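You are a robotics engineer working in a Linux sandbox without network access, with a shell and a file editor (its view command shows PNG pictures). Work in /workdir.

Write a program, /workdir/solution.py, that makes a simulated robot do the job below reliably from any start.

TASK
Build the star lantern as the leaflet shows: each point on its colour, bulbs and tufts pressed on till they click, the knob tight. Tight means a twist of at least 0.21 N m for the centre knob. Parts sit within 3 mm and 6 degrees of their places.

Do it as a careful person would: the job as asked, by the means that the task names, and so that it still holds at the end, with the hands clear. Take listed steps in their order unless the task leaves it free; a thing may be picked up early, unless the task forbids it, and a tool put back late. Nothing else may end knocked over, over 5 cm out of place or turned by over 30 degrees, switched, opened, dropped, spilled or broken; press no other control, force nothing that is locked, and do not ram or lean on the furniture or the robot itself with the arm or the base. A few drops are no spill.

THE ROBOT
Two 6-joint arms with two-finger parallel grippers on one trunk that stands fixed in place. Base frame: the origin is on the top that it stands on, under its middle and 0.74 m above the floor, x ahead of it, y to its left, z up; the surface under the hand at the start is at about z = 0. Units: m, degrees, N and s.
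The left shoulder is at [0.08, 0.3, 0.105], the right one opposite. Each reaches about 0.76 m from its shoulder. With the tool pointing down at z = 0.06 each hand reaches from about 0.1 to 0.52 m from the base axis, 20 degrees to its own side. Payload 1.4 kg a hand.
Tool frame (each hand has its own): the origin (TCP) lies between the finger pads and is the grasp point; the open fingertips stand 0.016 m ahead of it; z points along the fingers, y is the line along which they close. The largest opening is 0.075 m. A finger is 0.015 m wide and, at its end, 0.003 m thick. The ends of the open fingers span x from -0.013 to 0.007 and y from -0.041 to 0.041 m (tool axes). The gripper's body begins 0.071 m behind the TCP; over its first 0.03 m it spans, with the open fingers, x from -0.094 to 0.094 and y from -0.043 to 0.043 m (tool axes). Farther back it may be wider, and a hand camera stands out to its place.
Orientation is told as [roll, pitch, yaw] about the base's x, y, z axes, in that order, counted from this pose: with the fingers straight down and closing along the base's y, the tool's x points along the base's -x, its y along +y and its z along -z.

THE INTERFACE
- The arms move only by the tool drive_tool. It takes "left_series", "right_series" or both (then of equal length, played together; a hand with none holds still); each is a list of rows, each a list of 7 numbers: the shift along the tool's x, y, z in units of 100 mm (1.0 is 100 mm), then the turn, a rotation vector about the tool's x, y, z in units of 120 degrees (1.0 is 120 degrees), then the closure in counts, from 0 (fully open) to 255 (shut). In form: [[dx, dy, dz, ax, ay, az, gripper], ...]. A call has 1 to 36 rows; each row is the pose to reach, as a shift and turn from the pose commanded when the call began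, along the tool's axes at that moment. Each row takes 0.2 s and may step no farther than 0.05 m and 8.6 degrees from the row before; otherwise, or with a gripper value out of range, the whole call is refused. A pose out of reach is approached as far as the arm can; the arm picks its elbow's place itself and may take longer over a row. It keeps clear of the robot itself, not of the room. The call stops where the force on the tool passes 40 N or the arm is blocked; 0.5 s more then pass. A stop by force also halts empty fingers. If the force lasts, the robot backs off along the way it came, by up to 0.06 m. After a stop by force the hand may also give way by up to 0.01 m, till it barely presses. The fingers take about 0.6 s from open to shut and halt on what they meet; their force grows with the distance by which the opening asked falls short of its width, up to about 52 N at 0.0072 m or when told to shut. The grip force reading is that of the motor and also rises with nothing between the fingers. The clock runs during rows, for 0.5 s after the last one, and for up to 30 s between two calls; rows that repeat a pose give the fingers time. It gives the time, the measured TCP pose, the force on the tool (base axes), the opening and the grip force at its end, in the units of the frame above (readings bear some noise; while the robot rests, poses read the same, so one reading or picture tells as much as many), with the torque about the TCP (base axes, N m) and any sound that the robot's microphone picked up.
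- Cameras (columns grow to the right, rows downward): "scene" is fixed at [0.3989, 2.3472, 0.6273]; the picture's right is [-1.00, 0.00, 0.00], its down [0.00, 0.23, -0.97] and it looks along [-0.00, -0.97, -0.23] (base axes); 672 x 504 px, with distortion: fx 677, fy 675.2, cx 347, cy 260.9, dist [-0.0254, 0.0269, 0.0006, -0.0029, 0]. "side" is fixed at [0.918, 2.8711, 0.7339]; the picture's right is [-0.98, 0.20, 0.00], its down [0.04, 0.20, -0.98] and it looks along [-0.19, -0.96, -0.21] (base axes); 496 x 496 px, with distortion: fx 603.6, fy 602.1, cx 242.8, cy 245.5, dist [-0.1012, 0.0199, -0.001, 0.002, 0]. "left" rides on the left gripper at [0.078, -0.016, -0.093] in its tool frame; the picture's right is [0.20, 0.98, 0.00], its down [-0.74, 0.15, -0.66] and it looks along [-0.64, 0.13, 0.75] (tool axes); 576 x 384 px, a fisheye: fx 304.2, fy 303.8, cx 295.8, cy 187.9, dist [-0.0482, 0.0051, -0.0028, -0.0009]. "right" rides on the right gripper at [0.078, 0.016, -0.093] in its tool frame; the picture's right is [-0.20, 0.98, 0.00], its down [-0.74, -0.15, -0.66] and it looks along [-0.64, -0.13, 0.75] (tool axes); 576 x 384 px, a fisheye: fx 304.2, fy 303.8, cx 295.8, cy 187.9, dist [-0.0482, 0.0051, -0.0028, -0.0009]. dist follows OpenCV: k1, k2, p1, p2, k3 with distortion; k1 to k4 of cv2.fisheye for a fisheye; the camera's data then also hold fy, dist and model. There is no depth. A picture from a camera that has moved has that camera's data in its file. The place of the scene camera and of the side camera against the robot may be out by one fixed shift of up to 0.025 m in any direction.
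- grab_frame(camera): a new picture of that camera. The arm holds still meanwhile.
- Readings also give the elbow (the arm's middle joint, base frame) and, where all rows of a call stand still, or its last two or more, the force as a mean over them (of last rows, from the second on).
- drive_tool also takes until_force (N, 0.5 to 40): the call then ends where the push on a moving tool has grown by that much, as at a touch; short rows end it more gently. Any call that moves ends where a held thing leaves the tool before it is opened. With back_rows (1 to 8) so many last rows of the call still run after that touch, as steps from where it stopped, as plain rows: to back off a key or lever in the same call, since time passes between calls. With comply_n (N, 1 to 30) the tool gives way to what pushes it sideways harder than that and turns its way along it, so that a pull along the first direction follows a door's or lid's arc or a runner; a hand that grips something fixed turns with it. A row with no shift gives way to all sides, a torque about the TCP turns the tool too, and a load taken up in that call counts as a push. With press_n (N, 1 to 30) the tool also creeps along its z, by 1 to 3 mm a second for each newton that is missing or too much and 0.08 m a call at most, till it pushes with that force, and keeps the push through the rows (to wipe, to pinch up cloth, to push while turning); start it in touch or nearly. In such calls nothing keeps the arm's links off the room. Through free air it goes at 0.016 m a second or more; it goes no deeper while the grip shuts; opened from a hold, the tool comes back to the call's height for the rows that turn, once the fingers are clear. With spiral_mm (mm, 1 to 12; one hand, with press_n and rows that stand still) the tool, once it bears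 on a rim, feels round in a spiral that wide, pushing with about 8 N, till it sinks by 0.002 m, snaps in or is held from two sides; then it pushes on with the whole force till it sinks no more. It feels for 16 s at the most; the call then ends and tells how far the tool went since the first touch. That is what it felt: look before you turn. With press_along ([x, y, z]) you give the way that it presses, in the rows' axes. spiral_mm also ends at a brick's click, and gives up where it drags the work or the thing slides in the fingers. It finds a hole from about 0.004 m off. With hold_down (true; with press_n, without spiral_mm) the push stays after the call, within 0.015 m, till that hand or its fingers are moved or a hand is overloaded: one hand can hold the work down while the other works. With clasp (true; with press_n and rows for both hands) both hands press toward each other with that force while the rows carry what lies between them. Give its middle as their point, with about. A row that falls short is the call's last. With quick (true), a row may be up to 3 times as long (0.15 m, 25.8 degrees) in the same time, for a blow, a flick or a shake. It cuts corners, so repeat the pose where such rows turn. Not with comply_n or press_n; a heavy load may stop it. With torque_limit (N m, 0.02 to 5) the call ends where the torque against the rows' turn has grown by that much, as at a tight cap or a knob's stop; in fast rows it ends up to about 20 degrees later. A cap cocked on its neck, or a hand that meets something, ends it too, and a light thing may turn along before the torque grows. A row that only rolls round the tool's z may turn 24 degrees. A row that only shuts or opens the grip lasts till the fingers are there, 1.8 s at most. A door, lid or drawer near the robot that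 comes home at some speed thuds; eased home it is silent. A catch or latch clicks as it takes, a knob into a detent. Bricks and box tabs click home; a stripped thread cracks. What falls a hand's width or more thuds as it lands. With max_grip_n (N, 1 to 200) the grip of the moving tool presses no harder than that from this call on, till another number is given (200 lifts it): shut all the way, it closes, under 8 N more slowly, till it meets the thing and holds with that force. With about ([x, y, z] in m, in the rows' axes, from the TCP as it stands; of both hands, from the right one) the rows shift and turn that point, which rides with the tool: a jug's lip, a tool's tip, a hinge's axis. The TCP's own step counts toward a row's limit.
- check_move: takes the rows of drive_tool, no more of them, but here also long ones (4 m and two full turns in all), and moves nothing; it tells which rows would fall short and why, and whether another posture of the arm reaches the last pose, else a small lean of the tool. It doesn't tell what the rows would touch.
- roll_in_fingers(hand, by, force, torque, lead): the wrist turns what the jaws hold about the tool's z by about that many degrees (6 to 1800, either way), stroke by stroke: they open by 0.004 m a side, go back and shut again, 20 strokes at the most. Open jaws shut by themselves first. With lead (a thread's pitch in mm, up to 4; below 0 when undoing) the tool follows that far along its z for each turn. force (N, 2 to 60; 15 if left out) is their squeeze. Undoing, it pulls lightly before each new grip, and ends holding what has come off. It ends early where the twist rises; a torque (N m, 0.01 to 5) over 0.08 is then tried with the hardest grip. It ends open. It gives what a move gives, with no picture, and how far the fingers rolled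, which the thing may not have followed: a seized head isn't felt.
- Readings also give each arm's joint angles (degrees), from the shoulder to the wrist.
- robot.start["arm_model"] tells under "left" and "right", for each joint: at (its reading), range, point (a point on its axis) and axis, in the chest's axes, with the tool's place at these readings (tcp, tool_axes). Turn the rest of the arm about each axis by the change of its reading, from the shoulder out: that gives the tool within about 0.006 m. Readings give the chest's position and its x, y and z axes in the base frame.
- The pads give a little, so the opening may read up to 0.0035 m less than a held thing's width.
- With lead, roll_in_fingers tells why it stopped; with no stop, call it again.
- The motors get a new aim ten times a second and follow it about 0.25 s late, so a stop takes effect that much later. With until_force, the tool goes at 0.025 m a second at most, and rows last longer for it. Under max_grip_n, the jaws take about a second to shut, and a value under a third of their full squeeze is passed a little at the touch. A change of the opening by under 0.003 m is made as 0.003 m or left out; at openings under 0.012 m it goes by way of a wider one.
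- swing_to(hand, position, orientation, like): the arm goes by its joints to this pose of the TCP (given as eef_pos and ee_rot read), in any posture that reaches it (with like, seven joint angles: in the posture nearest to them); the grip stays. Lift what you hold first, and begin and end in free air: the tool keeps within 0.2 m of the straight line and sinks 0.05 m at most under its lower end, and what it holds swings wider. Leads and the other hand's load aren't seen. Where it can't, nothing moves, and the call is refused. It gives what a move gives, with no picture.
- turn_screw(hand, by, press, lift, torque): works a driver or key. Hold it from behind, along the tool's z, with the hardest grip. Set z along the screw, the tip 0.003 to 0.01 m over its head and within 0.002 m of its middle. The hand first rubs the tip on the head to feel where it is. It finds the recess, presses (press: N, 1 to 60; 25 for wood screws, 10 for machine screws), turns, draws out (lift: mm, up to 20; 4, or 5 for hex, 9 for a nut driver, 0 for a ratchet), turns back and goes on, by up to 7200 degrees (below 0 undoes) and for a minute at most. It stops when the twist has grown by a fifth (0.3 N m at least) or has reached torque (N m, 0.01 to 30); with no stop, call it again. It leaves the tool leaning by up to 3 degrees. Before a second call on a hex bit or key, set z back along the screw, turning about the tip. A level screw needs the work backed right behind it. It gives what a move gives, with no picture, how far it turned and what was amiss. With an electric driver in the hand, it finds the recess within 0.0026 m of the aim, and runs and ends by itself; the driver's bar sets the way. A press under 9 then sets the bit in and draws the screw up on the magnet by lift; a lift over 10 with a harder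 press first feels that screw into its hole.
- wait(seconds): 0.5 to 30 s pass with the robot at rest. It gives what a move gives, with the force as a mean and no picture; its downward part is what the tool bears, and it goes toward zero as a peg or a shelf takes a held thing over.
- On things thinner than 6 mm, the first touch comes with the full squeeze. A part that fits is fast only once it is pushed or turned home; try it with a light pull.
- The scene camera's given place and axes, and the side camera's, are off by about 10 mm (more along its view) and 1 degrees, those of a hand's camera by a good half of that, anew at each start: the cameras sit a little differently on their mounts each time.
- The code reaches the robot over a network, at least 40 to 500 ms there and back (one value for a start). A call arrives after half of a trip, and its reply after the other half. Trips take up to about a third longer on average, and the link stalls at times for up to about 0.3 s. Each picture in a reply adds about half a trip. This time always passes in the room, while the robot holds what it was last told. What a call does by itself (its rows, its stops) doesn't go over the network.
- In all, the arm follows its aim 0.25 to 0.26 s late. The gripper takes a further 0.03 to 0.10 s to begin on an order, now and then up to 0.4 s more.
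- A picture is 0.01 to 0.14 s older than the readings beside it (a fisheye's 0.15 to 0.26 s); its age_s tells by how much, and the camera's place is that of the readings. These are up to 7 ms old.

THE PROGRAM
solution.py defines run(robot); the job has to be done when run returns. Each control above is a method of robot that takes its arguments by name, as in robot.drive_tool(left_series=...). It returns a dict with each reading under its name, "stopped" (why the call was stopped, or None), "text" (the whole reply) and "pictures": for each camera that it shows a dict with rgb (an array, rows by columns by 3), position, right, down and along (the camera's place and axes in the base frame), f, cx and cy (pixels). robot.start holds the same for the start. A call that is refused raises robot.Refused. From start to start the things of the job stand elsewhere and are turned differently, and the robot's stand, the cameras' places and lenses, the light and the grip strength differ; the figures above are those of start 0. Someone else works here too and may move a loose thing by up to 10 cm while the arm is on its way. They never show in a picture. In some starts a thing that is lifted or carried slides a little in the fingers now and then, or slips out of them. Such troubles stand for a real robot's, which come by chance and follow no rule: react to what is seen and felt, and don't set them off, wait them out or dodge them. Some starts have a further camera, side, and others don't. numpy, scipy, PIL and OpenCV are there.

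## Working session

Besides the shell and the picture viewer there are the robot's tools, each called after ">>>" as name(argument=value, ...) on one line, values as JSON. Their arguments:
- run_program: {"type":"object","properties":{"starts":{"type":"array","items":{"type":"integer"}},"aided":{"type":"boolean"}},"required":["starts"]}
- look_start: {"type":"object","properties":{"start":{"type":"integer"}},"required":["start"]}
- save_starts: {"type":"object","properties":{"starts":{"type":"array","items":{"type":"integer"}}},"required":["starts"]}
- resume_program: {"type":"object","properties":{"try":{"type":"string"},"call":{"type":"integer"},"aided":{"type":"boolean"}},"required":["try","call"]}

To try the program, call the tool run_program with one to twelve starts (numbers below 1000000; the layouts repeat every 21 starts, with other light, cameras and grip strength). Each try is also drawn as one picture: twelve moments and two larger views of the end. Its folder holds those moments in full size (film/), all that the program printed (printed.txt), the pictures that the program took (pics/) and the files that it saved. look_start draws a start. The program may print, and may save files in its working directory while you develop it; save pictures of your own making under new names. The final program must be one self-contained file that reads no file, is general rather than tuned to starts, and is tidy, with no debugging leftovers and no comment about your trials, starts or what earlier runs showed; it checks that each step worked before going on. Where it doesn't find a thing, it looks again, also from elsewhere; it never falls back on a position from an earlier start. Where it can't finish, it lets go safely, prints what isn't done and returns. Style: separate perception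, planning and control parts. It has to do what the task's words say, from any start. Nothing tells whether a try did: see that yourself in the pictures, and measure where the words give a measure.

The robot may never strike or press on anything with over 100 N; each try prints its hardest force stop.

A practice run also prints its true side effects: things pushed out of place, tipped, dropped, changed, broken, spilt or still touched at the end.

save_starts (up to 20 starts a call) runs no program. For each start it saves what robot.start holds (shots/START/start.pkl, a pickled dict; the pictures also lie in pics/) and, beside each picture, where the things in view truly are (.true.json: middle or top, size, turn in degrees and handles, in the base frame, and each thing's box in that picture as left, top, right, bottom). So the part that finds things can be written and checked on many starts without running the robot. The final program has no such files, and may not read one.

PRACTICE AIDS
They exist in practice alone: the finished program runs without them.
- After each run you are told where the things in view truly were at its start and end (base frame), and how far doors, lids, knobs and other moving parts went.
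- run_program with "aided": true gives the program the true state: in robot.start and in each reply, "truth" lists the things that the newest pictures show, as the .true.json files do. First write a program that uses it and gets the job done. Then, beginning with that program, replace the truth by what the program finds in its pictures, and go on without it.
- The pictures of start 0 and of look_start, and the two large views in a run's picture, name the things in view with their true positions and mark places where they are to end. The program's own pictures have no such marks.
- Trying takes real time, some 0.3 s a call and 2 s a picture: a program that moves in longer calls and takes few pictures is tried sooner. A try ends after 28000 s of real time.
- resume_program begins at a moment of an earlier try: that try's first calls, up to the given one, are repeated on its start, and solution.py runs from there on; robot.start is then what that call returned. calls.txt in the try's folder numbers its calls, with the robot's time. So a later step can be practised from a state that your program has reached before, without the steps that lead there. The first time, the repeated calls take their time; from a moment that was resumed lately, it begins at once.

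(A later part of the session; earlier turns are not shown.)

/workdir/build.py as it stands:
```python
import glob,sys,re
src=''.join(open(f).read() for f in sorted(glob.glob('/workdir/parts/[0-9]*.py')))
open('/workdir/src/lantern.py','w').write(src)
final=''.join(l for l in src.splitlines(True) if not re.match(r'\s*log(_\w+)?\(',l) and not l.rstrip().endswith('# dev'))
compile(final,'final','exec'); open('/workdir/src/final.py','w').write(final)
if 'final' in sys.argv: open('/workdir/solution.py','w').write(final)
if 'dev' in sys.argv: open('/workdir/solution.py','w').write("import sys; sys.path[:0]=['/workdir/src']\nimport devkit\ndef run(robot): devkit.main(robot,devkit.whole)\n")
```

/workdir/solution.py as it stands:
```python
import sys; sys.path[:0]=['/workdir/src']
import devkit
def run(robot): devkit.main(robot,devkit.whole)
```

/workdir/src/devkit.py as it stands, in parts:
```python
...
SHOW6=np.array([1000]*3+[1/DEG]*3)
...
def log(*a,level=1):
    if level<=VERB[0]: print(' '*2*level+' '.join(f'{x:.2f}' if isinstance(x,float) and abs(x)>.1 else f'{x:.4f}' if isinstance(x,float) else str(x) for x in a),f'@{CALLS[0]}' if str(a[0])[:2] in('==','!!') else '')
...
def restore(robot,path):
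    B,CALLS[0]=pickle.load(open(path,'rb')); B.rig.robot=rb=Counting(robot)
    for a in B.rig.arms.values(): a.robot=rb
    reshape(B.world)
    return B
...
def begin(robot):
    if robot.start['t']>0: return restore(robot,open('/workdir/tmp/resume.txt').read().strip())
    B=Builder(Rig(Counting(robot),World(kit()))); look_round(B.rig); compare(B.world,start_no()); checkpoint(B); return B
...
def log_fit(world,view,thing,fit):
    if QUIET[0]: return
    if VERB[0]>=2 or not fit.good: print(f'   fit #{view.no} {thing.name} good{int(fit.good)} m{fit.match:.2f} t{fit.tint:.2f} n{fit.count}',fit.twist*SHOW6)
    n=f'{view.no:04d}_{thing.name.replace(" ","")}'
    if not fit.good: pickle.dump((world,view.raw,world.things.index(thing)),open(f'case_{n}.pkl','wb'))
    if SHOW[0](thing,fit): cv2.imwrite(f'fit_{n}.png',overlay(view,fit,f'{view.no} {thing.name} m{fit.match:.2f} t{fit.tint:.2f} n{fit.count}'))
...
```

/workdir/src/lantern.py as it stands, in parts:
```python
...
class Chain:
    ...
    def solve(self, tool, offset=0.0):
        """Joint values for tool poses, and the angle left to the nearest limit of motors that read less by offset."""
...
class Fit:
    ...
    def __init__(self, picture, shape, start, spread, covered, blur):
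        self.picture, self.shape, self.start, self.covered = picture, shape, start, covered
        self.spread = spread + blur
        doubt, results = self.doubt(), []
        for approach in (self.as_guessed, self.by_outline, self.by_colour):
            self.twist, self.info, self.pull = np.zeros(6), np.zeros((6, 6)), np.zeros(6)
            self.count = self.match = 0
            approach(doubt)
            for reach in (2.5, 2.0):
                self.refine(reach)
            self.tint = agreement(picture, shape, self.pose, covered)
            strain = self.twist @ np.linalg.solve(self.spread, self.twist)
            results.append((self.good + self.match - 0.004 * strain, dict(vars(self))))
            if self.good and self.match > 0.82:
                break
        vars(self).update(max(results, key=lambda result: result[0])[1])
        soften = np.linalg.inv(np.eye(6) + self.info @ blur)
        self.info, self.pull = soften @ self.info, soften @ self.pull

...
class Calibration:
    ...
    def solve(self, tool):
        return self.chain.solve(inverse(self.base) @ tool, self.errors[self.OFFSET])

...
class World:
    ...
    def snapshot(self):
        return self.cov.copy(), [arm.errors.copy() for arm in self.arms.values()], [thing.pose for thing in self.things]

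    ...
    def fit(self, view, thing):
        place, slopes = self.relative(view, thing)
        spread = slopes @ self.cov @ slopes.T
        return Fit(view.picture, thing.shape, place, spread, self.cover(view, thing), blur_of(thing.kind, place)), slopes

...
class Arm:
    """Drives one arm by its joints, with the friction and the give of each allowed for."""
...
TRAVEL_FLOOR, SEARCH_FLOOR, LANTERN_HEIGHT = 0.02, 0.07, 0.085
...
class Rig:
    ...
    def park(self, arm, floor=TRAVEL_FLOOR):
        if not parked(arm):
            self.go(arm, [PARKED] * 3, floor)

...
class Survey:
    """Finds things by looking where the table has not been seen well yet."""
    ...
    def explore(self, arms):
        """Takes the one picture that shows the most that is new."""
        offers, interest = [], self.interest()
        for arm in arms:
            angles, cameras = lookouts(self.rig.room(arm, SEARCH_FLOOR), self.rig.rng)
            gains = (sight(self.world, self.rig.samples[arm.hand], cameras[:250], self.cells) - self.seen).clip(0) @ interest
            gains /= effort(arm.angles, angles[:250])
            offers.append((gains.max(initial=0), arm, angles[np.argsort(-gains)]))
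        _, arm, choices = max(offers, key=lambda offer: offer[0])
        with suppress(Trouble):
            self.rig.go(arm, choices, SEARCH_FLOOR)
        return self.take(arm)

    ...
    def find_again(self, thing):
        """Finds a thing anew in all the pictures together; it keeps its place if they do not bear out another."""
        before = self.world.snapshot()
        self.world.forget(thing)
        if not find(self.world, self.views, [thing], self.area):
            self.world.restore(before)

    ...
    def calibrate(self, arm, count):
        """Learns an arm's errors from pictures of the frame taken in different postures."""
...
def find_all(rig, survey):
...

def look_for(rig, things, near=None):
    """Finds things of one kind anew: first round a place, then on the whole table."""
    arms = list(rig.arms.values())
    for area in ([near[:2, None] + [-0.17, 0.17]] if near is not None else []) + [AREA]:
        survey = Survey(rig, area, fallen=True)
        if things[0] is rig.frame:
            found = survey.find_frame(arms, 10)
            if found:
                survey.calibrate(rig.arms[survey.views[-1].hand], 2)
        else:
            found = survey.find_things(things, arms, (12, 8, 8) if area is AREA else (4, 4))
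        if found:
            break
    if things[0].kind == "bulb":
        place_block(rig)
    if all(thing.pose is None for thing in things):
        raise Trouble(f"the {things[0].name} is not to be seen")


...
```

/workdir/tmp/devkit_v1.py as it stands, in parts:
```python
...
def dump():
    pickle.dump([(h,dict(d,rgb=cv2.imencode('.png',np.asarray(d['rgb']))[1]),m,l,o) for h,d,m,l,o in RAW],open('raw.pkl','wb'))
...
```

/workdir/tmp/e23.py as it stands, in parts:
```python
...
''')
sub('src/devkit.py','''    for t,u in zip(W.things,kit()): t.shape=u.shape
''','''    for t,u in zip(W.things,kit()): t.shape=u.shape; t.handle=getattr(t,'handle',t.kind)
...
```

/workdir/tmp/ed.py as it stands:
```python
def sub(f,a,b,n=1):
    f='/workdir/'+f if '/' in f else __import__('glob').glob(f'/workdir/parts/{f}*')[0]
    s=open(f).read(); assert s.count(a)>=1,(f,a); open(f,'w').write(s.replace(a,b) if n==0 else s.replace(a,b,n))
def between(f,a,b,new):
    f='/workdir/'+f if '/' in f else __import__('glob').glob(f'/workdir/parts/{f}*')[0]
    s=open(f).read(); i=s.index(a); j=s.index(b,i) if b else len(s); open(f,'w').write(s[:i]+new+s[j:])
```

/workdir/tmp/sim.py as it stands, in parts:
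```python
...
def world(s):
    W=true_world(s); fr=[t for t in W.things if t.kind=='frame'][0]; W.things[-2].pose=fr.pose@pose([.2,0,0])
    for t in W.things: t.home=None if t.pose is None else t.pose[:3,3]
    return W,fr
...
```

```bash
cd /workdir && sed -n '1455,1640p' runs/058_start337/log.txt | cut -c1-130 | grep -v "^ *fit.*point good1\|trim" | head -110; grep -n "moved\|frame is not\|find frame" runs/058_start337/log.txt
```

```text
   fit #1080 frame good1 m0.63 t0.82 n79 [-0.58  0.39 -0.02 -0.02 -0.02 -0.03]
   fit #1080 tuft good1 m0.71 t0.74 n41 [ 0.25  0.02  1.82 -1.57  0.49 -0.57]
  held [-0.7   0.07  0.25  0.22 -0.89  0.11] 
  SHORT True 4.24 19.69 [-0.12 -1.86  5.99 -3.1  -1.12 -0.88] 
   fit #1083 white point good0 m0.36 t0.68 n88 [-1.09  3.61  0.25  0.07  0.17 -0.46]
   fit #1083 blue point good0 m0.57 t0.74 n147 [-0.37  1.93 -0.41 -0.58  0.   -0.01]
   fit #1083 frame good0 m0.34 t0.70 n59 [ 0.35 -0.01  0.08  0.01  0.09 -0.01]
   fit #1083 tuft good1 m0.76 t0.74 n41 [-0.06 -0.07  0.79 -1.55  0.31 -0.2 ]
   fit #1084 frame good0 m0.46 t0.70 n46 [ 0.04 -0.06  0.12 -0.01 -0.21  0.05]
   fit #1084 tuft good1 m0.74 t0.76 n42 [-0.07 -0.05  0.94 -1.8   0.2  -0.42]
  seat tuft [-1.37  1.07 12.36  0.36  0.47 -0.  ]
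   fit #1086 white point good0 m0.54 t0.74 n106 [ 1.09 -2.29  0.22  0.52 -0.65  0.83]
   fit #1086 frame good0 m0.00 t0.70 n0 [0. 0. 0. 0. 0. 0.]
   fit #1086 tuft good1 m0.79 t0.68 n19 [ 0.07 -0.46  2.57  0.19  0.04 -0.73]
  miss 2.34 
   fit #1101 white point good0 m0.52 t0.88 n108 [ 0.61 -2.04  0.35  0.6  -0.52  0.86]
   fit #1101 frame good0 m0.00 t0.70 n0 [0. 0. 0. 0. 0. 0.]
   fit #1101 tuft good1 m0.62 t0.67 n21 [ 0.1  -0.23  1.53  0.11  0.07 -0.42]
  miss 0.67 
   fit #1105 white point good0 m0.53 t0.81 n106 [ 0.39 -2.23  0.16  0.58 -0.39  0.88]
   fit #1105 frame good0 m0.00 t0.70 n0 [0. 0. 0. 0. 0. 0.]
   fit #1105 tuft good1 m0.57 t0.70 n23 [ 0.04 -0.17  1.64 -0.08  0.11 -0.43]
  miss 0.38 
  dipped tuft [ 0.6  -0.53 10.45  0.2  -0.1  -0.  ]
  seat tuft [ 2.65 -3.39  9.87 -0.24 -0.4  -0.  ]
  seat tuft [-0.59 -0.01 24.84 -0.94 -0.53 -0.  ]
   fit #1111 white point good0 m0.59 t0.95 n107 [ 0.95 -3.13  0.1   0.4  -0.26  0.19]
   fit #1111 frame good0 m0.00 t0.70 n0 [0. 0. 0. 0. 0. 0.]
   fit #1111 tuft good1 m0.76 t0.69 n42 [-0.09 -0.07  1.04 -1.58  0.31 -0.4 ]
  miss 2.56 
   fit #1126 white point good0 m0.54 t0.89 n106 [ 0.69 -2.68  0.    0.79 -0.64  0.31]
   fit #1126 frame good0 m0.00 t0.70 n0 [0. 0. 0. 0. 0. 0.]
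   fit #1126 tuft good1 m0.65 t0.70 n23 [ 0.04 -0.19  1.82 -0.18  0.14 -0.34]
  miss 0.46 
  dipped tuft [ 2.89 -3.77 10.58 -0.85 -0.87  0.  ]
  seat tuft [ 2.89 -4.26 10.58 -0.79 -0.85  0.  ]
  seat tuft [-1.77 -0.55 23.89 -0.6  -0.17  0.  ]
   fit #1133 white point good0 m0.15 t0.37 n110 [ 0.14  0.24  0.02 -0.02 -0.01  0.14]
   fit #1133 frame good0 m0.00 t0.70 n0 [0. 0. 0. 0. 0. 0.]
   fit #1133 tuft good1 m0.82 t0.67 n38 [-0.1  -0.09  1.62 -1.48  0.23 -0.67]
  miss 1.72 
   fit #1148 white point good0 m0.58 t0.94 n103 [ 1.93 -3.29  0.56 -0.07 -0.47  0.69]
   fit #1148 frame good0 m0.11 t0.70 n9 [ 0.05  0.01  0.01  0.    0.04 -0.01]
   fit #1148 tuft good1 m0.78 t0.70 n37 [-0.12 -0.05  1.13 -1.41  0.21 -0.36]
  miss 1.89 
   fit #1153 white point good0 m0.18 t0.41 n106 [-0.3   0.45 -0.18 -0.02 -0.11  0.19]
   fit #1153 frame good0 m0.11 t0.70 n9 [ 0.03  0.    0.   -0.    0.02 -0.  ]
   fit #1153 tuft good1 m0.79 t0.79 n39 [-0.08 -0.09  1.47 -1.48  0.23 -0.73]
  miss 0.42 
  dipped tuft [-2.05  0.84 10.61  0.14  0.18  0.  ]
  seat tuft [ 0.28 -1.77 10.27 -0.21 -0.28  0.  ]
  seat tuft [ 0.86 -1.   17.57 -0.08 -0.25  0.  ]
   fit #1158 white point good0 m0.58 t0.88 n106 [ 0.92 -1.82  0.61  0.14 -0.09  0.75]
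   fit #1158 frame good0 m0.00 t0.70 n0 [0. 0. 0. 0. 0. 0.]
   fit #1158 tuft good1 m0.68 t0.66 n22 [-0.03 -0.19  1.26 -0.24  0.1  -0.16]
  miss 1.62 
   fit #1163 white point good0 m0.56 t0.78 n105 [ 0.67 -1.31  0.45 -0.17 -0.11  0.67]
   fit #1163 frame good0 m0.00 t0.70 n0 [0. 0. 0. 0. 0. 0.]
   fit #1163 tuft good1 m0.72 t0.78 n18 [ 0.09 -0.56  3.46  0.22  0.22 -0.93]
  miss 0.43 
  dipped tuft [ 5.86 -4.67 10.7  -0.59 -1.34  0.  ]
  seat tuft [ 4.93 -4.34  9.81 -0.36 -0.96  0.  ]
  seat tuft [-5.13  7.2  14.71  1.49  0.82 -0.  ]
   fit #1169 white point good0 m0.48 t0.81 n105 [ 0.58 -1.59  0.58  0.22 -0.27  0.74]
   fit #1169 frame good0 m0.67 t0.70 n6 [-0.08 -0.03 -0.17 -0.   -0.05  0.02]
   fit #1169 tuft good1 m0.71 t0.73 n17 [-0.08 -0.26  1.27 -0.38 -0.09 -0.06]
  miss 8.93 
   fit #1177 white point good0 m0.35 t0.94 n98 [ 1.02 -2.49 -0.08 -0.57 -0.85  1.15]
   fit #1177 frame good0 m0.37 t0.70 n19 [-0.    0.01 -0.04  0.    0.04 -0.01]
   fit #1177 tuft good1 m0.76 t0.60 n38 [-0.02  0.04  0.92 -0.56  0.13  0.4 ]
  miss 0.60 
   fit #1184 white point good0 m0.63 t0.94 n105 [ 0.84 -2.65  0.11  0.19 -0.33  0.75]
   fit #1184 blue point good0 m0.74 t0.49 n110 [-0.3   0.15 -0.03 -0.29 -0.18 -0.3 ]
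   fit #1184 frame good0 m0.00 t0.70 n0 [0. 0. 0. 0. 0. 0.]
   fit #1184 tuft good1 m0.81 t0.71 n37 [-0.04  0.02  1.1  -0.57  0.12  0.14]
  miss 0.36 
  dipped tuft [ 0.06  2.06  9.9   0.73 -0.28  0.  ]
  seat tuft [ 0.2   1.2   9.59  0.61 -0.17  0.  ]
  seat tuft [-1.29  0.44 16.14  0.04 -0.02  0.  ]
   fit #1190 white point good0 m0.52 t0.95 n106 [ 1.23 -2.09  0.31  0.56 -0.65  0.94]
   fit #1190 frame good0 m0.00 t0.70 n0 [0. 0. 0. 0. 0. 0.]
   fit #1190 tuft good1 m0.63 t0.67 n19 [ 0.01 -0.31  1.69  0.06 -0.03 -0.36]
  miss 3.47 
   fit #1195 white point good0 m0.55 t0.94 n107 [ 1.09 -1.45  0.19 -0.16 -0.29  0.7 ]
   fit #1195 frame good0 m0.00 t0.70 n0 [0. 0. 0. 0. 0. 0.]
   fit #1195 tuft good1 m0.71 t0.71 n17 [-0.   -0.21  1.43  0.06 -0.05 -0.46]
  miss 0.19 
  dipped tuft [ 1.25 -2.32 10.11 -0.37 -0.32  0.  ]
  seat tuft [ 1.16 -2.77  9.55 -0.67 -0.52  0.  ]
  seat tuft [-3.37 -0.86 26.76 -0.75 -0.55  0.  ]
  !! TROUBLE something is in the way of the tuft @1199
  SHORT False 8.04 27.69 [ 0.42  1.35 -2.63  0.91  0.72  0.93] 
   fit #1204 white point good0 m0.55 t0.95 n106 [ 0.53 -0.88  0.05  0.01 -0.13  0.15]
   fit #1204 frame good0 m0.00 t0.70 n0 [0. 0. 0. 0. 0. 0.]
   fit #1204 tuft good1 m0.68 t0.74 n28 [ 0.03 -0.15  1.22  0.25  0.01 -0.5 ]
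  seat tuft [-1.35  1.46 17.56  0.38  0.16 -0.  ]
2:   find frame 1 views  False [-0.71 -1.  ] 0s
3:   find frame 1 views  True [0.26] 1s
314:   find frame 1 views  True [ 0.12  0.12 -0.9 ] 2s
332:   find frame 1 views  True [ 0.15  0.03 -0.81] 2s
458:  !! TROUBLE the frame is not where it was @401
459:   find frame 1 views  True [ 0.16 -0.76 -0.84] 2s
1365:   find frame 1 views  True [ 0.19 -0.94 -1.  ] 3s
1811:   find frame 1 views  True [ 0.17 -1.   -1.  ] 4s
```

```bash
cd /workdir && cat parts/55_grips.py parts/57_reach.py
```

```text
# =============================================================================
# Planning: grips
# =============================================================================

# How each kind is held: height of the fingertips on it, its width there (mm), and the squeeze (N).
# A point that lies on its side can also be held by its top wall, from rim to lid.
GRIPS = {"bulb": (13.0, 18.0, 30), "point": (50.0, 15.7, 50), "rosette": (8.0, 27.7, 40),
         "knob": (3.5, 29.8, 50), "tuft": (6.0, 27.0, 30), "frame": (62.0, 7.5, 25), "wall": (-12.0, POINT_TOP, 12)}
FINGERTIPS = np.array([FINGER["tip"], FINGER["tip_back"]]) * [MM, 0, MM]
PAD, HEEL = np.array([0, 0, 9 * MM]), np.array([[-92 * MM, 0, -53 * MM]])
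PITCHES = np.arange(-150, 151, 5) * DEG


def grip_pose(kind, heading, pitch):
    """The tool's pose in the axes of a part that it holds."""
    rot = tool_turn(heading, pitch)
    place = -rot @ PAD
    place[..., 2] = GRIPS[kind][0] * MM - (rot @ FINGERTIPS.T)[..., 2, :].min(-1)
    return pose(place, rot)


def above_table(tool):
    """A tool pose, raised if its fingertips would touch the table."""
    return shifted(tool, UP * max(3 * MM - apply(tool, FINGERTIPS)[:, 2].min(), 0))


def squeezed(held):
    """A part's pose in the tool's axes once the pads have drawn its axis between them."""
    axis = held[:3, 2]
    held = pose(PAD, Rotation.from_rotvec(np.cross(axis, unit(axis * [1, 0, 1]))).as_matrix()) @ pose(-PAD) @ held
    return shifted(held, [0, -held[1, 3], 0])


def tipped(thing):
    return lean_of(thing.pose) > 30 * DEG


def upside_down(thing):
    return thing.kind == "point" and lean_of(thing.pose) > 120 * DEG


def approach_opening(thing, handle=None):
    """How far the fingers open for a thing; less for the handle of a fallen one, which may lie close to others."""
    handle = handle or thing.handle
    return (GRIPS[handle][1] + (11 if tipped(thing) and not thing.holder and handle != "wall" else 18)) * MM


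def walls_of(point):
    """The poses of a fallen point's walls, from the lowest to the highest."""
    return sorted((point.pose @ wall for wall in WALLS), key=lambda wall: wall[2, 0])


def rise_of(kind):
    """How far the hand comes straight down on a part."""
    return 0.06 if kind == "point" else 0.04


def pitch_of(tools):
    return np.arctan2(-tools[..., 2, 0], -tools[..., 2, 2])


def tool_costs(room, tools, rise):
    """How awkward it is for one arm to come down by rise on each tool pose; inf where it fails."""
    low, low_margin = room.arm.solve(shifted(tools, UP * 0.008))
    high, high_margin = room.arm.solve(shifted(tools, UP * rise))
    margin = np.minimum(low_margin, high_margin)
    costs = np.full(margin.shape, np.inf)
    ok = margin > np.interp(room.spare, (0, SPARE), (1, 2.5)) * DEG
    if ok.any():
        gap = np.minimum(room.gap(low[ok]), room.gap(high[ok]) - 0.004)
        body = np.minimum(room.body_gap(low[ok]), room.body_gap(high[ok]))
        cost = ((pitch_of(tools[ok]) - 10 * DEG) / (35 * DEG)) ** 2
        cost += (low[ok][:, 4] / (45 * DEG)) ** 2 + (low[ok][:, 5] / (130 * DEG)) ** 2
        cost += ((STRETCHED - np.minimum(low, high)[ok][:, 2]).clip(0) / (10 * DEG)) ** 2
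        cost += 3 * np.exp(-margin[ok] / (4 * DEG)) + 12 * np.exp(-gap / 0.004) + 8 * np.exp(-body / 0.014)
        costs[ok] = np.where((gap > room.spare) & (body > 0), cost, np.inf)
    return costs


def hold_costs(room, tools, rise):
    """The same for a hand that grips: its fingers have to close level, and it must not lean onto the table."""
    ok = (np.abs(tools[..., 2, 1]) < 0.18) & (np.abs(pitch_of(tools) - 12 * DEG) < 56 * DEG)
    ok[ok] = apply(tools[ok], HEEL)[:, 0, 2] > 2 * MM
    costs = np.full(ok.shape, np.inf)
    costs[ok] = tool_costs(room, tools[ok], rise)
    return costs


def fouling(kind):
    """Extra costs, by pitch, of grips in which the fingers lean into the broad top round a part's handle."""
    return (kind in RESTING) * ((PITCHES - PITCHES.clip(-45 * DEG, 90 * DEG)) / (2.5 * DEG)) ** 2


def grip_costs(room, kind, places, rise=None):
    """The cost of each grip (pitch by heading) on a part at each place."""
    tools = places[..., None, None, :, :] @ grip_pose(kind, HEADINGS, PITCHES[:, None])
    return hold_costs(room, tools, rise or rise_of(kind)) + fouling(kind)[:, None]


def too_slanted(kind, pitch):
    """Whether a kind has to be pressed on, and the wrist cannot do so at that pitch."""
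    return (kind in PRESSED) & (np.abs(pitch - 12 * DEG) > 36 * DEG)


def with_first_turn(kind, costs):
    """Costs by heading at a seat; the knob also needs the headings of its first turn."""
    return np.max([np.roll(costs, k, -1) for k in range(4 if kind == "knob" else 1)], axis=0)


def staging_spots(world, thing, rest):
    """Places between the things at which one of them can be set down in a rest, and the turns in which it fits at each."""
    cells = table_grid(0.045, zip(world.homes.min(0)[:2], world.homes.max(0)[:2]))
    cells = cells[over_cloud(cells, world.homes, 0.02)]
    places = pose(cells[:, None]) @ TURNS @ rest
    points = apply(pose(cells[:, None]) @ TURNS, cover_of(apply(rest, thing.shape.corners))).reshape(-1, 3)
    blocked = taken(world.standing(but=thing), points, 0.02) | (np.hypot(*points.T[:2]) < 0.08)
    blocked |= np.all(np.abs(np.abs(points[:, :2]) - [0.06, 0.3]) < [0.07, 0.125], axis=1)
    fits = ~blocked.reshape(len(cells), len(HEADINGS), -1).any(2)
    return places[fits.any(1)], fits[fits.any(1)]


def lying_rests(thing):
    """The rests of a thing on its side, first the one that is most like its present pose."""
    return sorted((rest for rest in thing.shape.rests if abs(rest[2, 2]) < 0.5), key=lambda rest: -rest[2, :3] @ thing.pose[2, :3])


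@dataclass(eq=False)
class Transfer:
    """One carry of a part: the hand, its grip in the part's axes, and the staging place unless it goes to its seat."""

    hand: str
    handle: str
    pitch: float
    grip: np.ndarray
    staging: np.ndarray | None
    cost: float


@dataclass
class Stroke:
    """How a hand turns the knob: from a heading, clockwise by sweep."""

    hand: str
    pitch: float
    heading: float
    sweep: float


def shunned(hand, failed):
    """Extra costs, by pitch, of grips like those of the plans that have failed."""
    return sum((np.interp(np.abs(PITCHES - plan.pitch), (0, 13 * DEG), (1.8, 0)) for plan in failed if plan and plan.hand == hand), 0 * PITCHES)


EXTRA_CARRY = 2.5


def stagings(world, rooms, thing, yaw):
    """Poses in which a thing can be set down to be gripped anew, and the costs of its grips there by hand."""
    places, costs = [], []
    for turns, fits in zip(*staging_spots(world, thing, flat_pose(0, 0, yaw))):
        first = np.array([grip_costs(room, thing.kind, turns[0]) for room in rooms.values()])
        places += list(turns[fits])
        costs += [np.roll(first, -k, -1) for k in np.flatnonzero(fits)]
    for rest in lying_rests(thing)[:int(tipped(thing))]:
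        spots = list(zip(*staging_spots(world, thing, rest)))
        for turns, fits in spots[::len(spots) // 25 + 1]:
            places += list(turns[fits])
            costs += list(np.stack([grip_costs(room, thing.kind, turns[fits]) for room in rooms.values()], 1))
    return np.array(places), np.array(costs, np.float32)


def wall_transfer(rooms, point, places, remaining, doubts):
    """The best carry of a lying point by its top wall to one of the places, from which the way on costs remaining."""
    wall = walls_of(point)[-1] @ pose(UP * POINT_TOP / 2 * MM)
    grips = inverse(point.pose) @ pose(wall[:3, 3], turn(2, bearing(wall[:3, 2]))) @ grip_pose("wall", HEADINGS[6::12], PITCHES[:, None])
    tools = np.concatenate([point.pose[None], places])[:, None, None] @ grips
    costs = np.array([hold_costs(room, tools, rise_of(point.kind)) for room in rooms.values()])
    total = EXTRA_CARRY + doubts[:, None] + costs[:, :1] + costs[:, 1:] + remaining[:, None, None]
    hand, place, pitch, heading = np.unravel_index(total.argmin(), total.shape)
    return Transfer(list(rooms)[hand], "wall", PITCHES[pitch], grips[pitch, heading], places[place], total.min())


def plan_transfer(world, rooms_for, thing, goal, spare, failed):
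    """The first carry of the easiest way to bring a thing to goal, over staging spots if need be; or None.

    rooms_for gives the arms' rooms for handling a thing; the first grip has to leave a gap of spare.
    """
    def costs_at(place, rooms):
        return np.array([grip_costs(room, thing.kind, place) for room in rooms.values()])

    def any_way(costs):
        return np.broadcast_to(costs.min(-1, keepdims=True), costs.shape) if thing.shape.round else costs

    rooms, offers = rooms_for(thing), []
    doubts = np.array([shunned(hand, failed) for hand in rooms])[..., None]
    source = costs_at(thing.pose, rooms_for(thing, spare=spare)) + doubts
    onward = at_goal = any_way(with_first_turn(thing.kind, costs_at(goal, rooms))) + 2 * EXTRA_CARRY * too_slanted(thing.kind, PITCHES)[:, None]
    places, staged = stagings(world, rooms, thing, yaw_of(goal)) if (source + onward).min() > EXTRA_CARRY + 1 else ((), ())
    if len(places):
        extra = EXTRA_CARRY * (1 + 3 * (thing.kind == "bulb") * (places[:, 2, 2] > 0.5))
        for _ in range(3):
            remaining = extra + (any_way(staged) + doubts + onward).min((1, 2, 3))
            via = any_way(staged) + remaining[:, None, None, None]
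            onward = np.minimum(at_goal, via.min(0))
        if thing.kind == "point" and tipped(thing) and not upside_down(thing):
            offers.append(wall_transfer(rooms_for(thing, approach_opening(thing, "wall"), spare), thing, places, remaining, doubts))
    total = source + onward
    best = hand, pitch, heading = np.unravel_index(total.argmin(), total.shape)
    staging = places[via[:, hand, pitch, heading].argmin()] if onward[best] < at_goal[best] else None
    offers.append(Transfer(list(rooms)[hand], thing.kind, PITCHES[pitch], grip_pose(thing.kind, HEADINGS[heading], PITCHES[pitch]), staging, total.min()))
    return min((offer for offer in offers if np.isfinite(offer.cost)), key=lambda offer: offer.cost, default=None)


def easiest_turn(room, thing, place, at_seat):
    """The pose at a place that is the easiest for the hand that holds a thing; None if it cannot get there."""
    places = place @ (TURNS if thing.shape.round else TURNS[:1])
    for rise in (rise_of(thing.kind), rise_of(thing.kind) - 0.015):
        costs = hold_costs(room, places @ inverse(thing.pose), rise)
        costs = with_first_turn(thing.kind, costs) if at_seat else costs
        if np.isfinite(costs.min()):
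            return places[costs.argmin()]
    return None


def easiest_spot(world, room, thing):
    """The free pose on the table that is the easiest for the hand that holds a thing, upright if it can be; or None."""
    for rest in [pose()] + lying_rests(thing):
        places, fits = staging_spots(world, thing, rest)
        places = (places[fits][:, None] @ TURNS[::12 if thing.shape.round else 24]).reshape(-1, 4, 4)
        costs = hold_costs(room, places @ inverse(thing.pose), rise_of(thing.kind))
        if np.isfinite(costs).any():
            return places[costs.argmin()]
    return None


def plan_stroke(rooms, knob, failed=()):
    """The best stroke for turning the knob; or None."""
    offers = []
    for hand, room in rooms.items():
        costs = grip_costs(room, knob.kind, pose(knob.pose[:3, 3]), rise=0.015)
        for pitch, row, extra in zip(PITCHES, costs, shunned(hand, failed)):
            for first, heading in enumerate(HEADINGS):
                run = list(itertools.takewhile(lambda cost: cost < 6.5, np.roll(row[::-1], first + 1)[:14]))
                if len(run) > 2:
                    offers.append((len(run) - 1.5 * (np.mean(run) + extra), Stroke(hand, pitch, heading, (len(run) - 1) * HEADINGS[1])))
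    return max(offers, key=lambda offer: offer[0], default=(0, None))[1]


# =============================================================================
# Planning: moving things that cannot be gripped or reached as they lie
# =============================================================================

FAIR_REACH, BEST_REACH, HANDY_POINT, FRAME_ROOM, LONGEST_SLIDE = (0.25, 0.42), (0.3, 0.38), 0.65, 0.18, 0.115
SHUT_TIPS = np.array([(x, y, z) for x, z in FINGERTIPS[:, ::2] for y in (-2.5 * MM, 2.5 * MM)])


def reach_to(places):
    """The distance of places from the nearer arm."""
    return np.min([np.linalg.norm((places - chain.base)[..., :2], axis=-1) for chain in CHAINS.values()], axis=0)


def plan_frame_shift(world, frame, band, need):
    """The first leg of a free way that brings the frame's distance from an arm toward a band; or None.

    The greater the need, the longer the way that a gain is worth.
    """
    def misfit(places):
        return np.abs(reach_to(places) - np.clip(reach_to(places), *band))

    centre, shifts = frame.pose[:3, 3] * [1, 1, 0], table_grid(0.0125, [(-0.25, 0.255)] * 2)
    cells = centre + shifts[np.argsort(np.linalg.norm(shifts, axis=1))]
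    others = [t for t in world.things if t.pose is not None and t is not frame and t not in frame.mounted]
    rims = np.vstack([apply(t.pose, footprint(body, 10 * MM)) for t in others for body in t.shape.bodies]) * [1, 1, 0]
    needed = np.minimum(np.linalg.norm(rims - centre, axis=1) - 0.003, FRAME_ROOM)
    free = np.all(cdist(cells, rims) > needed, axis=1) & (np.linalg.norm(cells, axis=1) > min(np.linalg.norm(centre) - MM, 0.3))
    cells = cells[free & over_cloud(cells, np.vstack([world.homes, centre]), 0.02)]
    steps = cdist(cells, cells)
    lengths, before = dijkstra(steps * (steps < 0.03), indices=0, return_predecessors=True)
    gains = misfit(centre) - misfit(cells)
    end = np.where(gains > 0.025, gains - 0.25 / need * lengths, 0).clip(0).argmax()
    while end and not (steps[0, end] < LONGEST_SLIDE and np.all(from_segment(rims, centre, cells[end]) > needed - 2 * MM)):
        end = before[end]
    return cells[end] - centre if end else None


def plan_slide(rooms, kind, place, shift):
    """The hand and the grip with which a handle of a kind is slid from a place by shift; or None."""
    costs = np.array([np.max([grip_costs(room, kind, shifted(place, shift * share), 0.03) for share in (0, 0.5, 1)], axis=0)
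                      for room in rooms.values()])
    hand, pitch, heading = np.unravel_index(costs.argmin(), costs.shape)
    return (list(rooms)[hand], grip_pose(kind, HEADINGS[heading], PITCHES[pitch])) if np.isfinite(costs.min()) else None


def nearer_places(world, rooms, point):
    """Free shifts over the table after which a far point can be gripped, and what that costs; best first."""
    shifts = table_grid(0.015, [(-0.135, 0.14)] * 2)
    lengths, reach = np.linalg.norm(shifts, axis=1), reach_to(point.pose[:3, 3] + shifts)
    ways = apply(point.pose, footprint(point.shape.corners, 8 * MM)) + shifts[:, None, None] * np.linspace(0.25, 1, 7)[:, None, None]
    free = ~taken(world.standing(but=point), ways.reshape(-1, 3), 0.01).reshape(len(shifts), -1).any(1)
    shifts = shifts[free & (lengths < 0.14) & (reach < reach_to(point.pose[:3, 3]) - 0.015) & (reach > HANDY_POINT - 0.02)]
    costs = np.array([min(grip_costs(room, point.kind, shifted(point.pose, shift)).min() for room in rooms.values())
                      + 10 * np.linalg.norm(shift) for shift in shifts])
    return [(shifts[i], costs[i]) for i in np.argsort(costs) if np.isfinite(costs[i])]


def plan_draw(places, rooms, point):
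    """The hand, the spot of its fingertips and its pose on a point's top, and the shift to one of the places; or None."""
    lead, swing, pitch, roll = np.reshape(np.meshgrid(np.arange(14, 25, 5) * MM, np.arange(-15, 16, 5) * DEG,
                                                      np.arange(50, 73, 4) * DEG, np.arange(-105, 106, 15) * DEG), (4, -1))
    offers = []
    for hand, room in rooms.items():
        away = unit((point.pose[:3, 3] - room.arm.chain.base) * [1, 1, 0])
        rots = tool_turn(bearing(away) + swing, pitch, roll)
        tips = SHUT_TIPS[(rots @ SHUT_TIPS.T)[:, 2].argmin(1)]
        tools = pose(point.pose[:3, 3] + UP * POINT_TOP * MM - lead[:, None] * away - np.einsum("nij,nj->ni", rots, tips), rots)
        at_start = tool_costs(room, tools, 0.03) + 150 * lead
        able = np.argsort(at_start)[:150]
        for shift, cost in places[:12]:
            costs = at_start[able] + tool_costs(room, shifted(tools[able], shift / 2), 0.03) + tool_costs(room, shifted(tools[able], shift), 0.03)
            best = able[costs.argmin()]
            offers.append((cost + costs.min() / 3, hand, tips[best], inverse(point.pose) @ tools[best], shift))
    best = min(offers, key=lambda offer: offer[0], default=(np.inf,))
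    return best[1:] if np.isfinite(best[0]) else None


def plan_tipping(rooms, point):
    """How the shut fingers tip a point; or None.

    One on its head goes onto its side, pressed down from within its lowest wall; one on its side is rolled onto
    its foot by its top wall. Gives the hand, its pose in the point's axes, and the shifts that it makes from there.
    """
    walls = walls_of(point)
    if upside_down(point):
        spot, outward, widest, way = apply(walls[0], np.array([[-0.011, 0, 0.011]])), walls[0][:3, 0], 30, ((26, 23), (60, 20))
    else:
        spot, outward, widest, way = apply(walls[-1], np.array([[0, 0, 0.01]])), -point.pose[:3, 2], 120, ((0, 5), (22, 7), (42, 18), (58, 34), (80, 34))
    outward = unit(outward * [1, 1, 0])
    shifts = [(out * outward - down * UP) * MM for out, down in way]
    swing, pitch, roll = np.reshape(np.meshgrid(np.arange(-widest, widest + 1, 15) * DEG, np.arange(10, 71, 5) * DEG, HEADINGS), (3, -1))
    rots = tool_turn(bearing(-outward) + swing, pitch, roll)
    tools = pose(spot - rots @ SHUT_TIPS.mean(0), rots)
    costs = np.array([np.max([tool_costs(room, shifted(tools, shift), 0.03) for shift in (0.015 * UP, *shifts)], axis=0) for room in rooms.values()])
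    costs += ((pitch - 40 * DEG) / (15 * DEG)) ** 2 + (swing / (0.8 * widest * DEG)) ** 2
    hand, best = np.unravel_index(costs.argmin(), costs.shape)
    return (list(rooms)[hand], inverse(point.pose) @ tools[best], shifts) if np.isfinite(costs.min()) else None
```

```bash
cd /workdir/tmp && python - <<'E'
from ed import *
sub('40','''            strain = self.twist @ np.linalg.solve(self.spread, self.twist)
            results.append((self.good + self.match - 0.004 * strain, dict(vars(self))))''','''            self.strain = self.twist @ np.linalg.solve(self.spread, self.twist)
            results.append((self.good + self.match - 0.004 * self.strain, dict(vars(self))))''')
sub('67','''    for arm in arms:
        survey.calibrate(arm, 5)
        survey.find_again(rig.leaflet)
''','''    for count, arm in itertools.product((4, 2), arms):
        survey.calibrate(arm, count)
        survey.find_again(rig.leaflet)
''')
between('67','''    for _ in range(3):
        with suppress(Missing):
            return find_all''','''def look_for(''','''    for _ in range(3):
        blank = rig.world.snapshot()
        with suppress(Missing):
            return find_all(rig, survey)
        log("!! frame moved in survey")
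        for arm in rig.arms.values():
            with suppress(Trouble):
                rig.park(arm, SEARCH_FLOOR)
        rig.world.restore(blank)
        survey = Survey(rig)
    return find_all(rig, survey)


''')
sub('src/devkit.py',"n{fit.count}',fit.twist*SHOW6)","n{fit.count} s{fit.strain:.0f}',fit.twist*SHOW6)")
open('/workdir/src/devkit.py','a').write('''
def survey_only(robot):
    ALL=[]; v0=Arm.view
    def v(self):
        r=v0(self); ALL.append(r.raw); return r
    Arm.view=v
    try: begin(robot); print('DONE')
    finally: pickle.dump(ALL,open('survey.pkl','wb'))
''')
E
cd /workdir && python build.py dev && sed -i 's/devkit.whole/devkit.survey_only/' solution.py && cat solution.py && df -h /workdir | tail -1
```

```text
import sys; sys.path[:0]=['/workdir/src']
import devkit
def run(robot): devkit.main(robot,devkit.survey_only)
/dev/vda        252G   12G   70G  15% /
```

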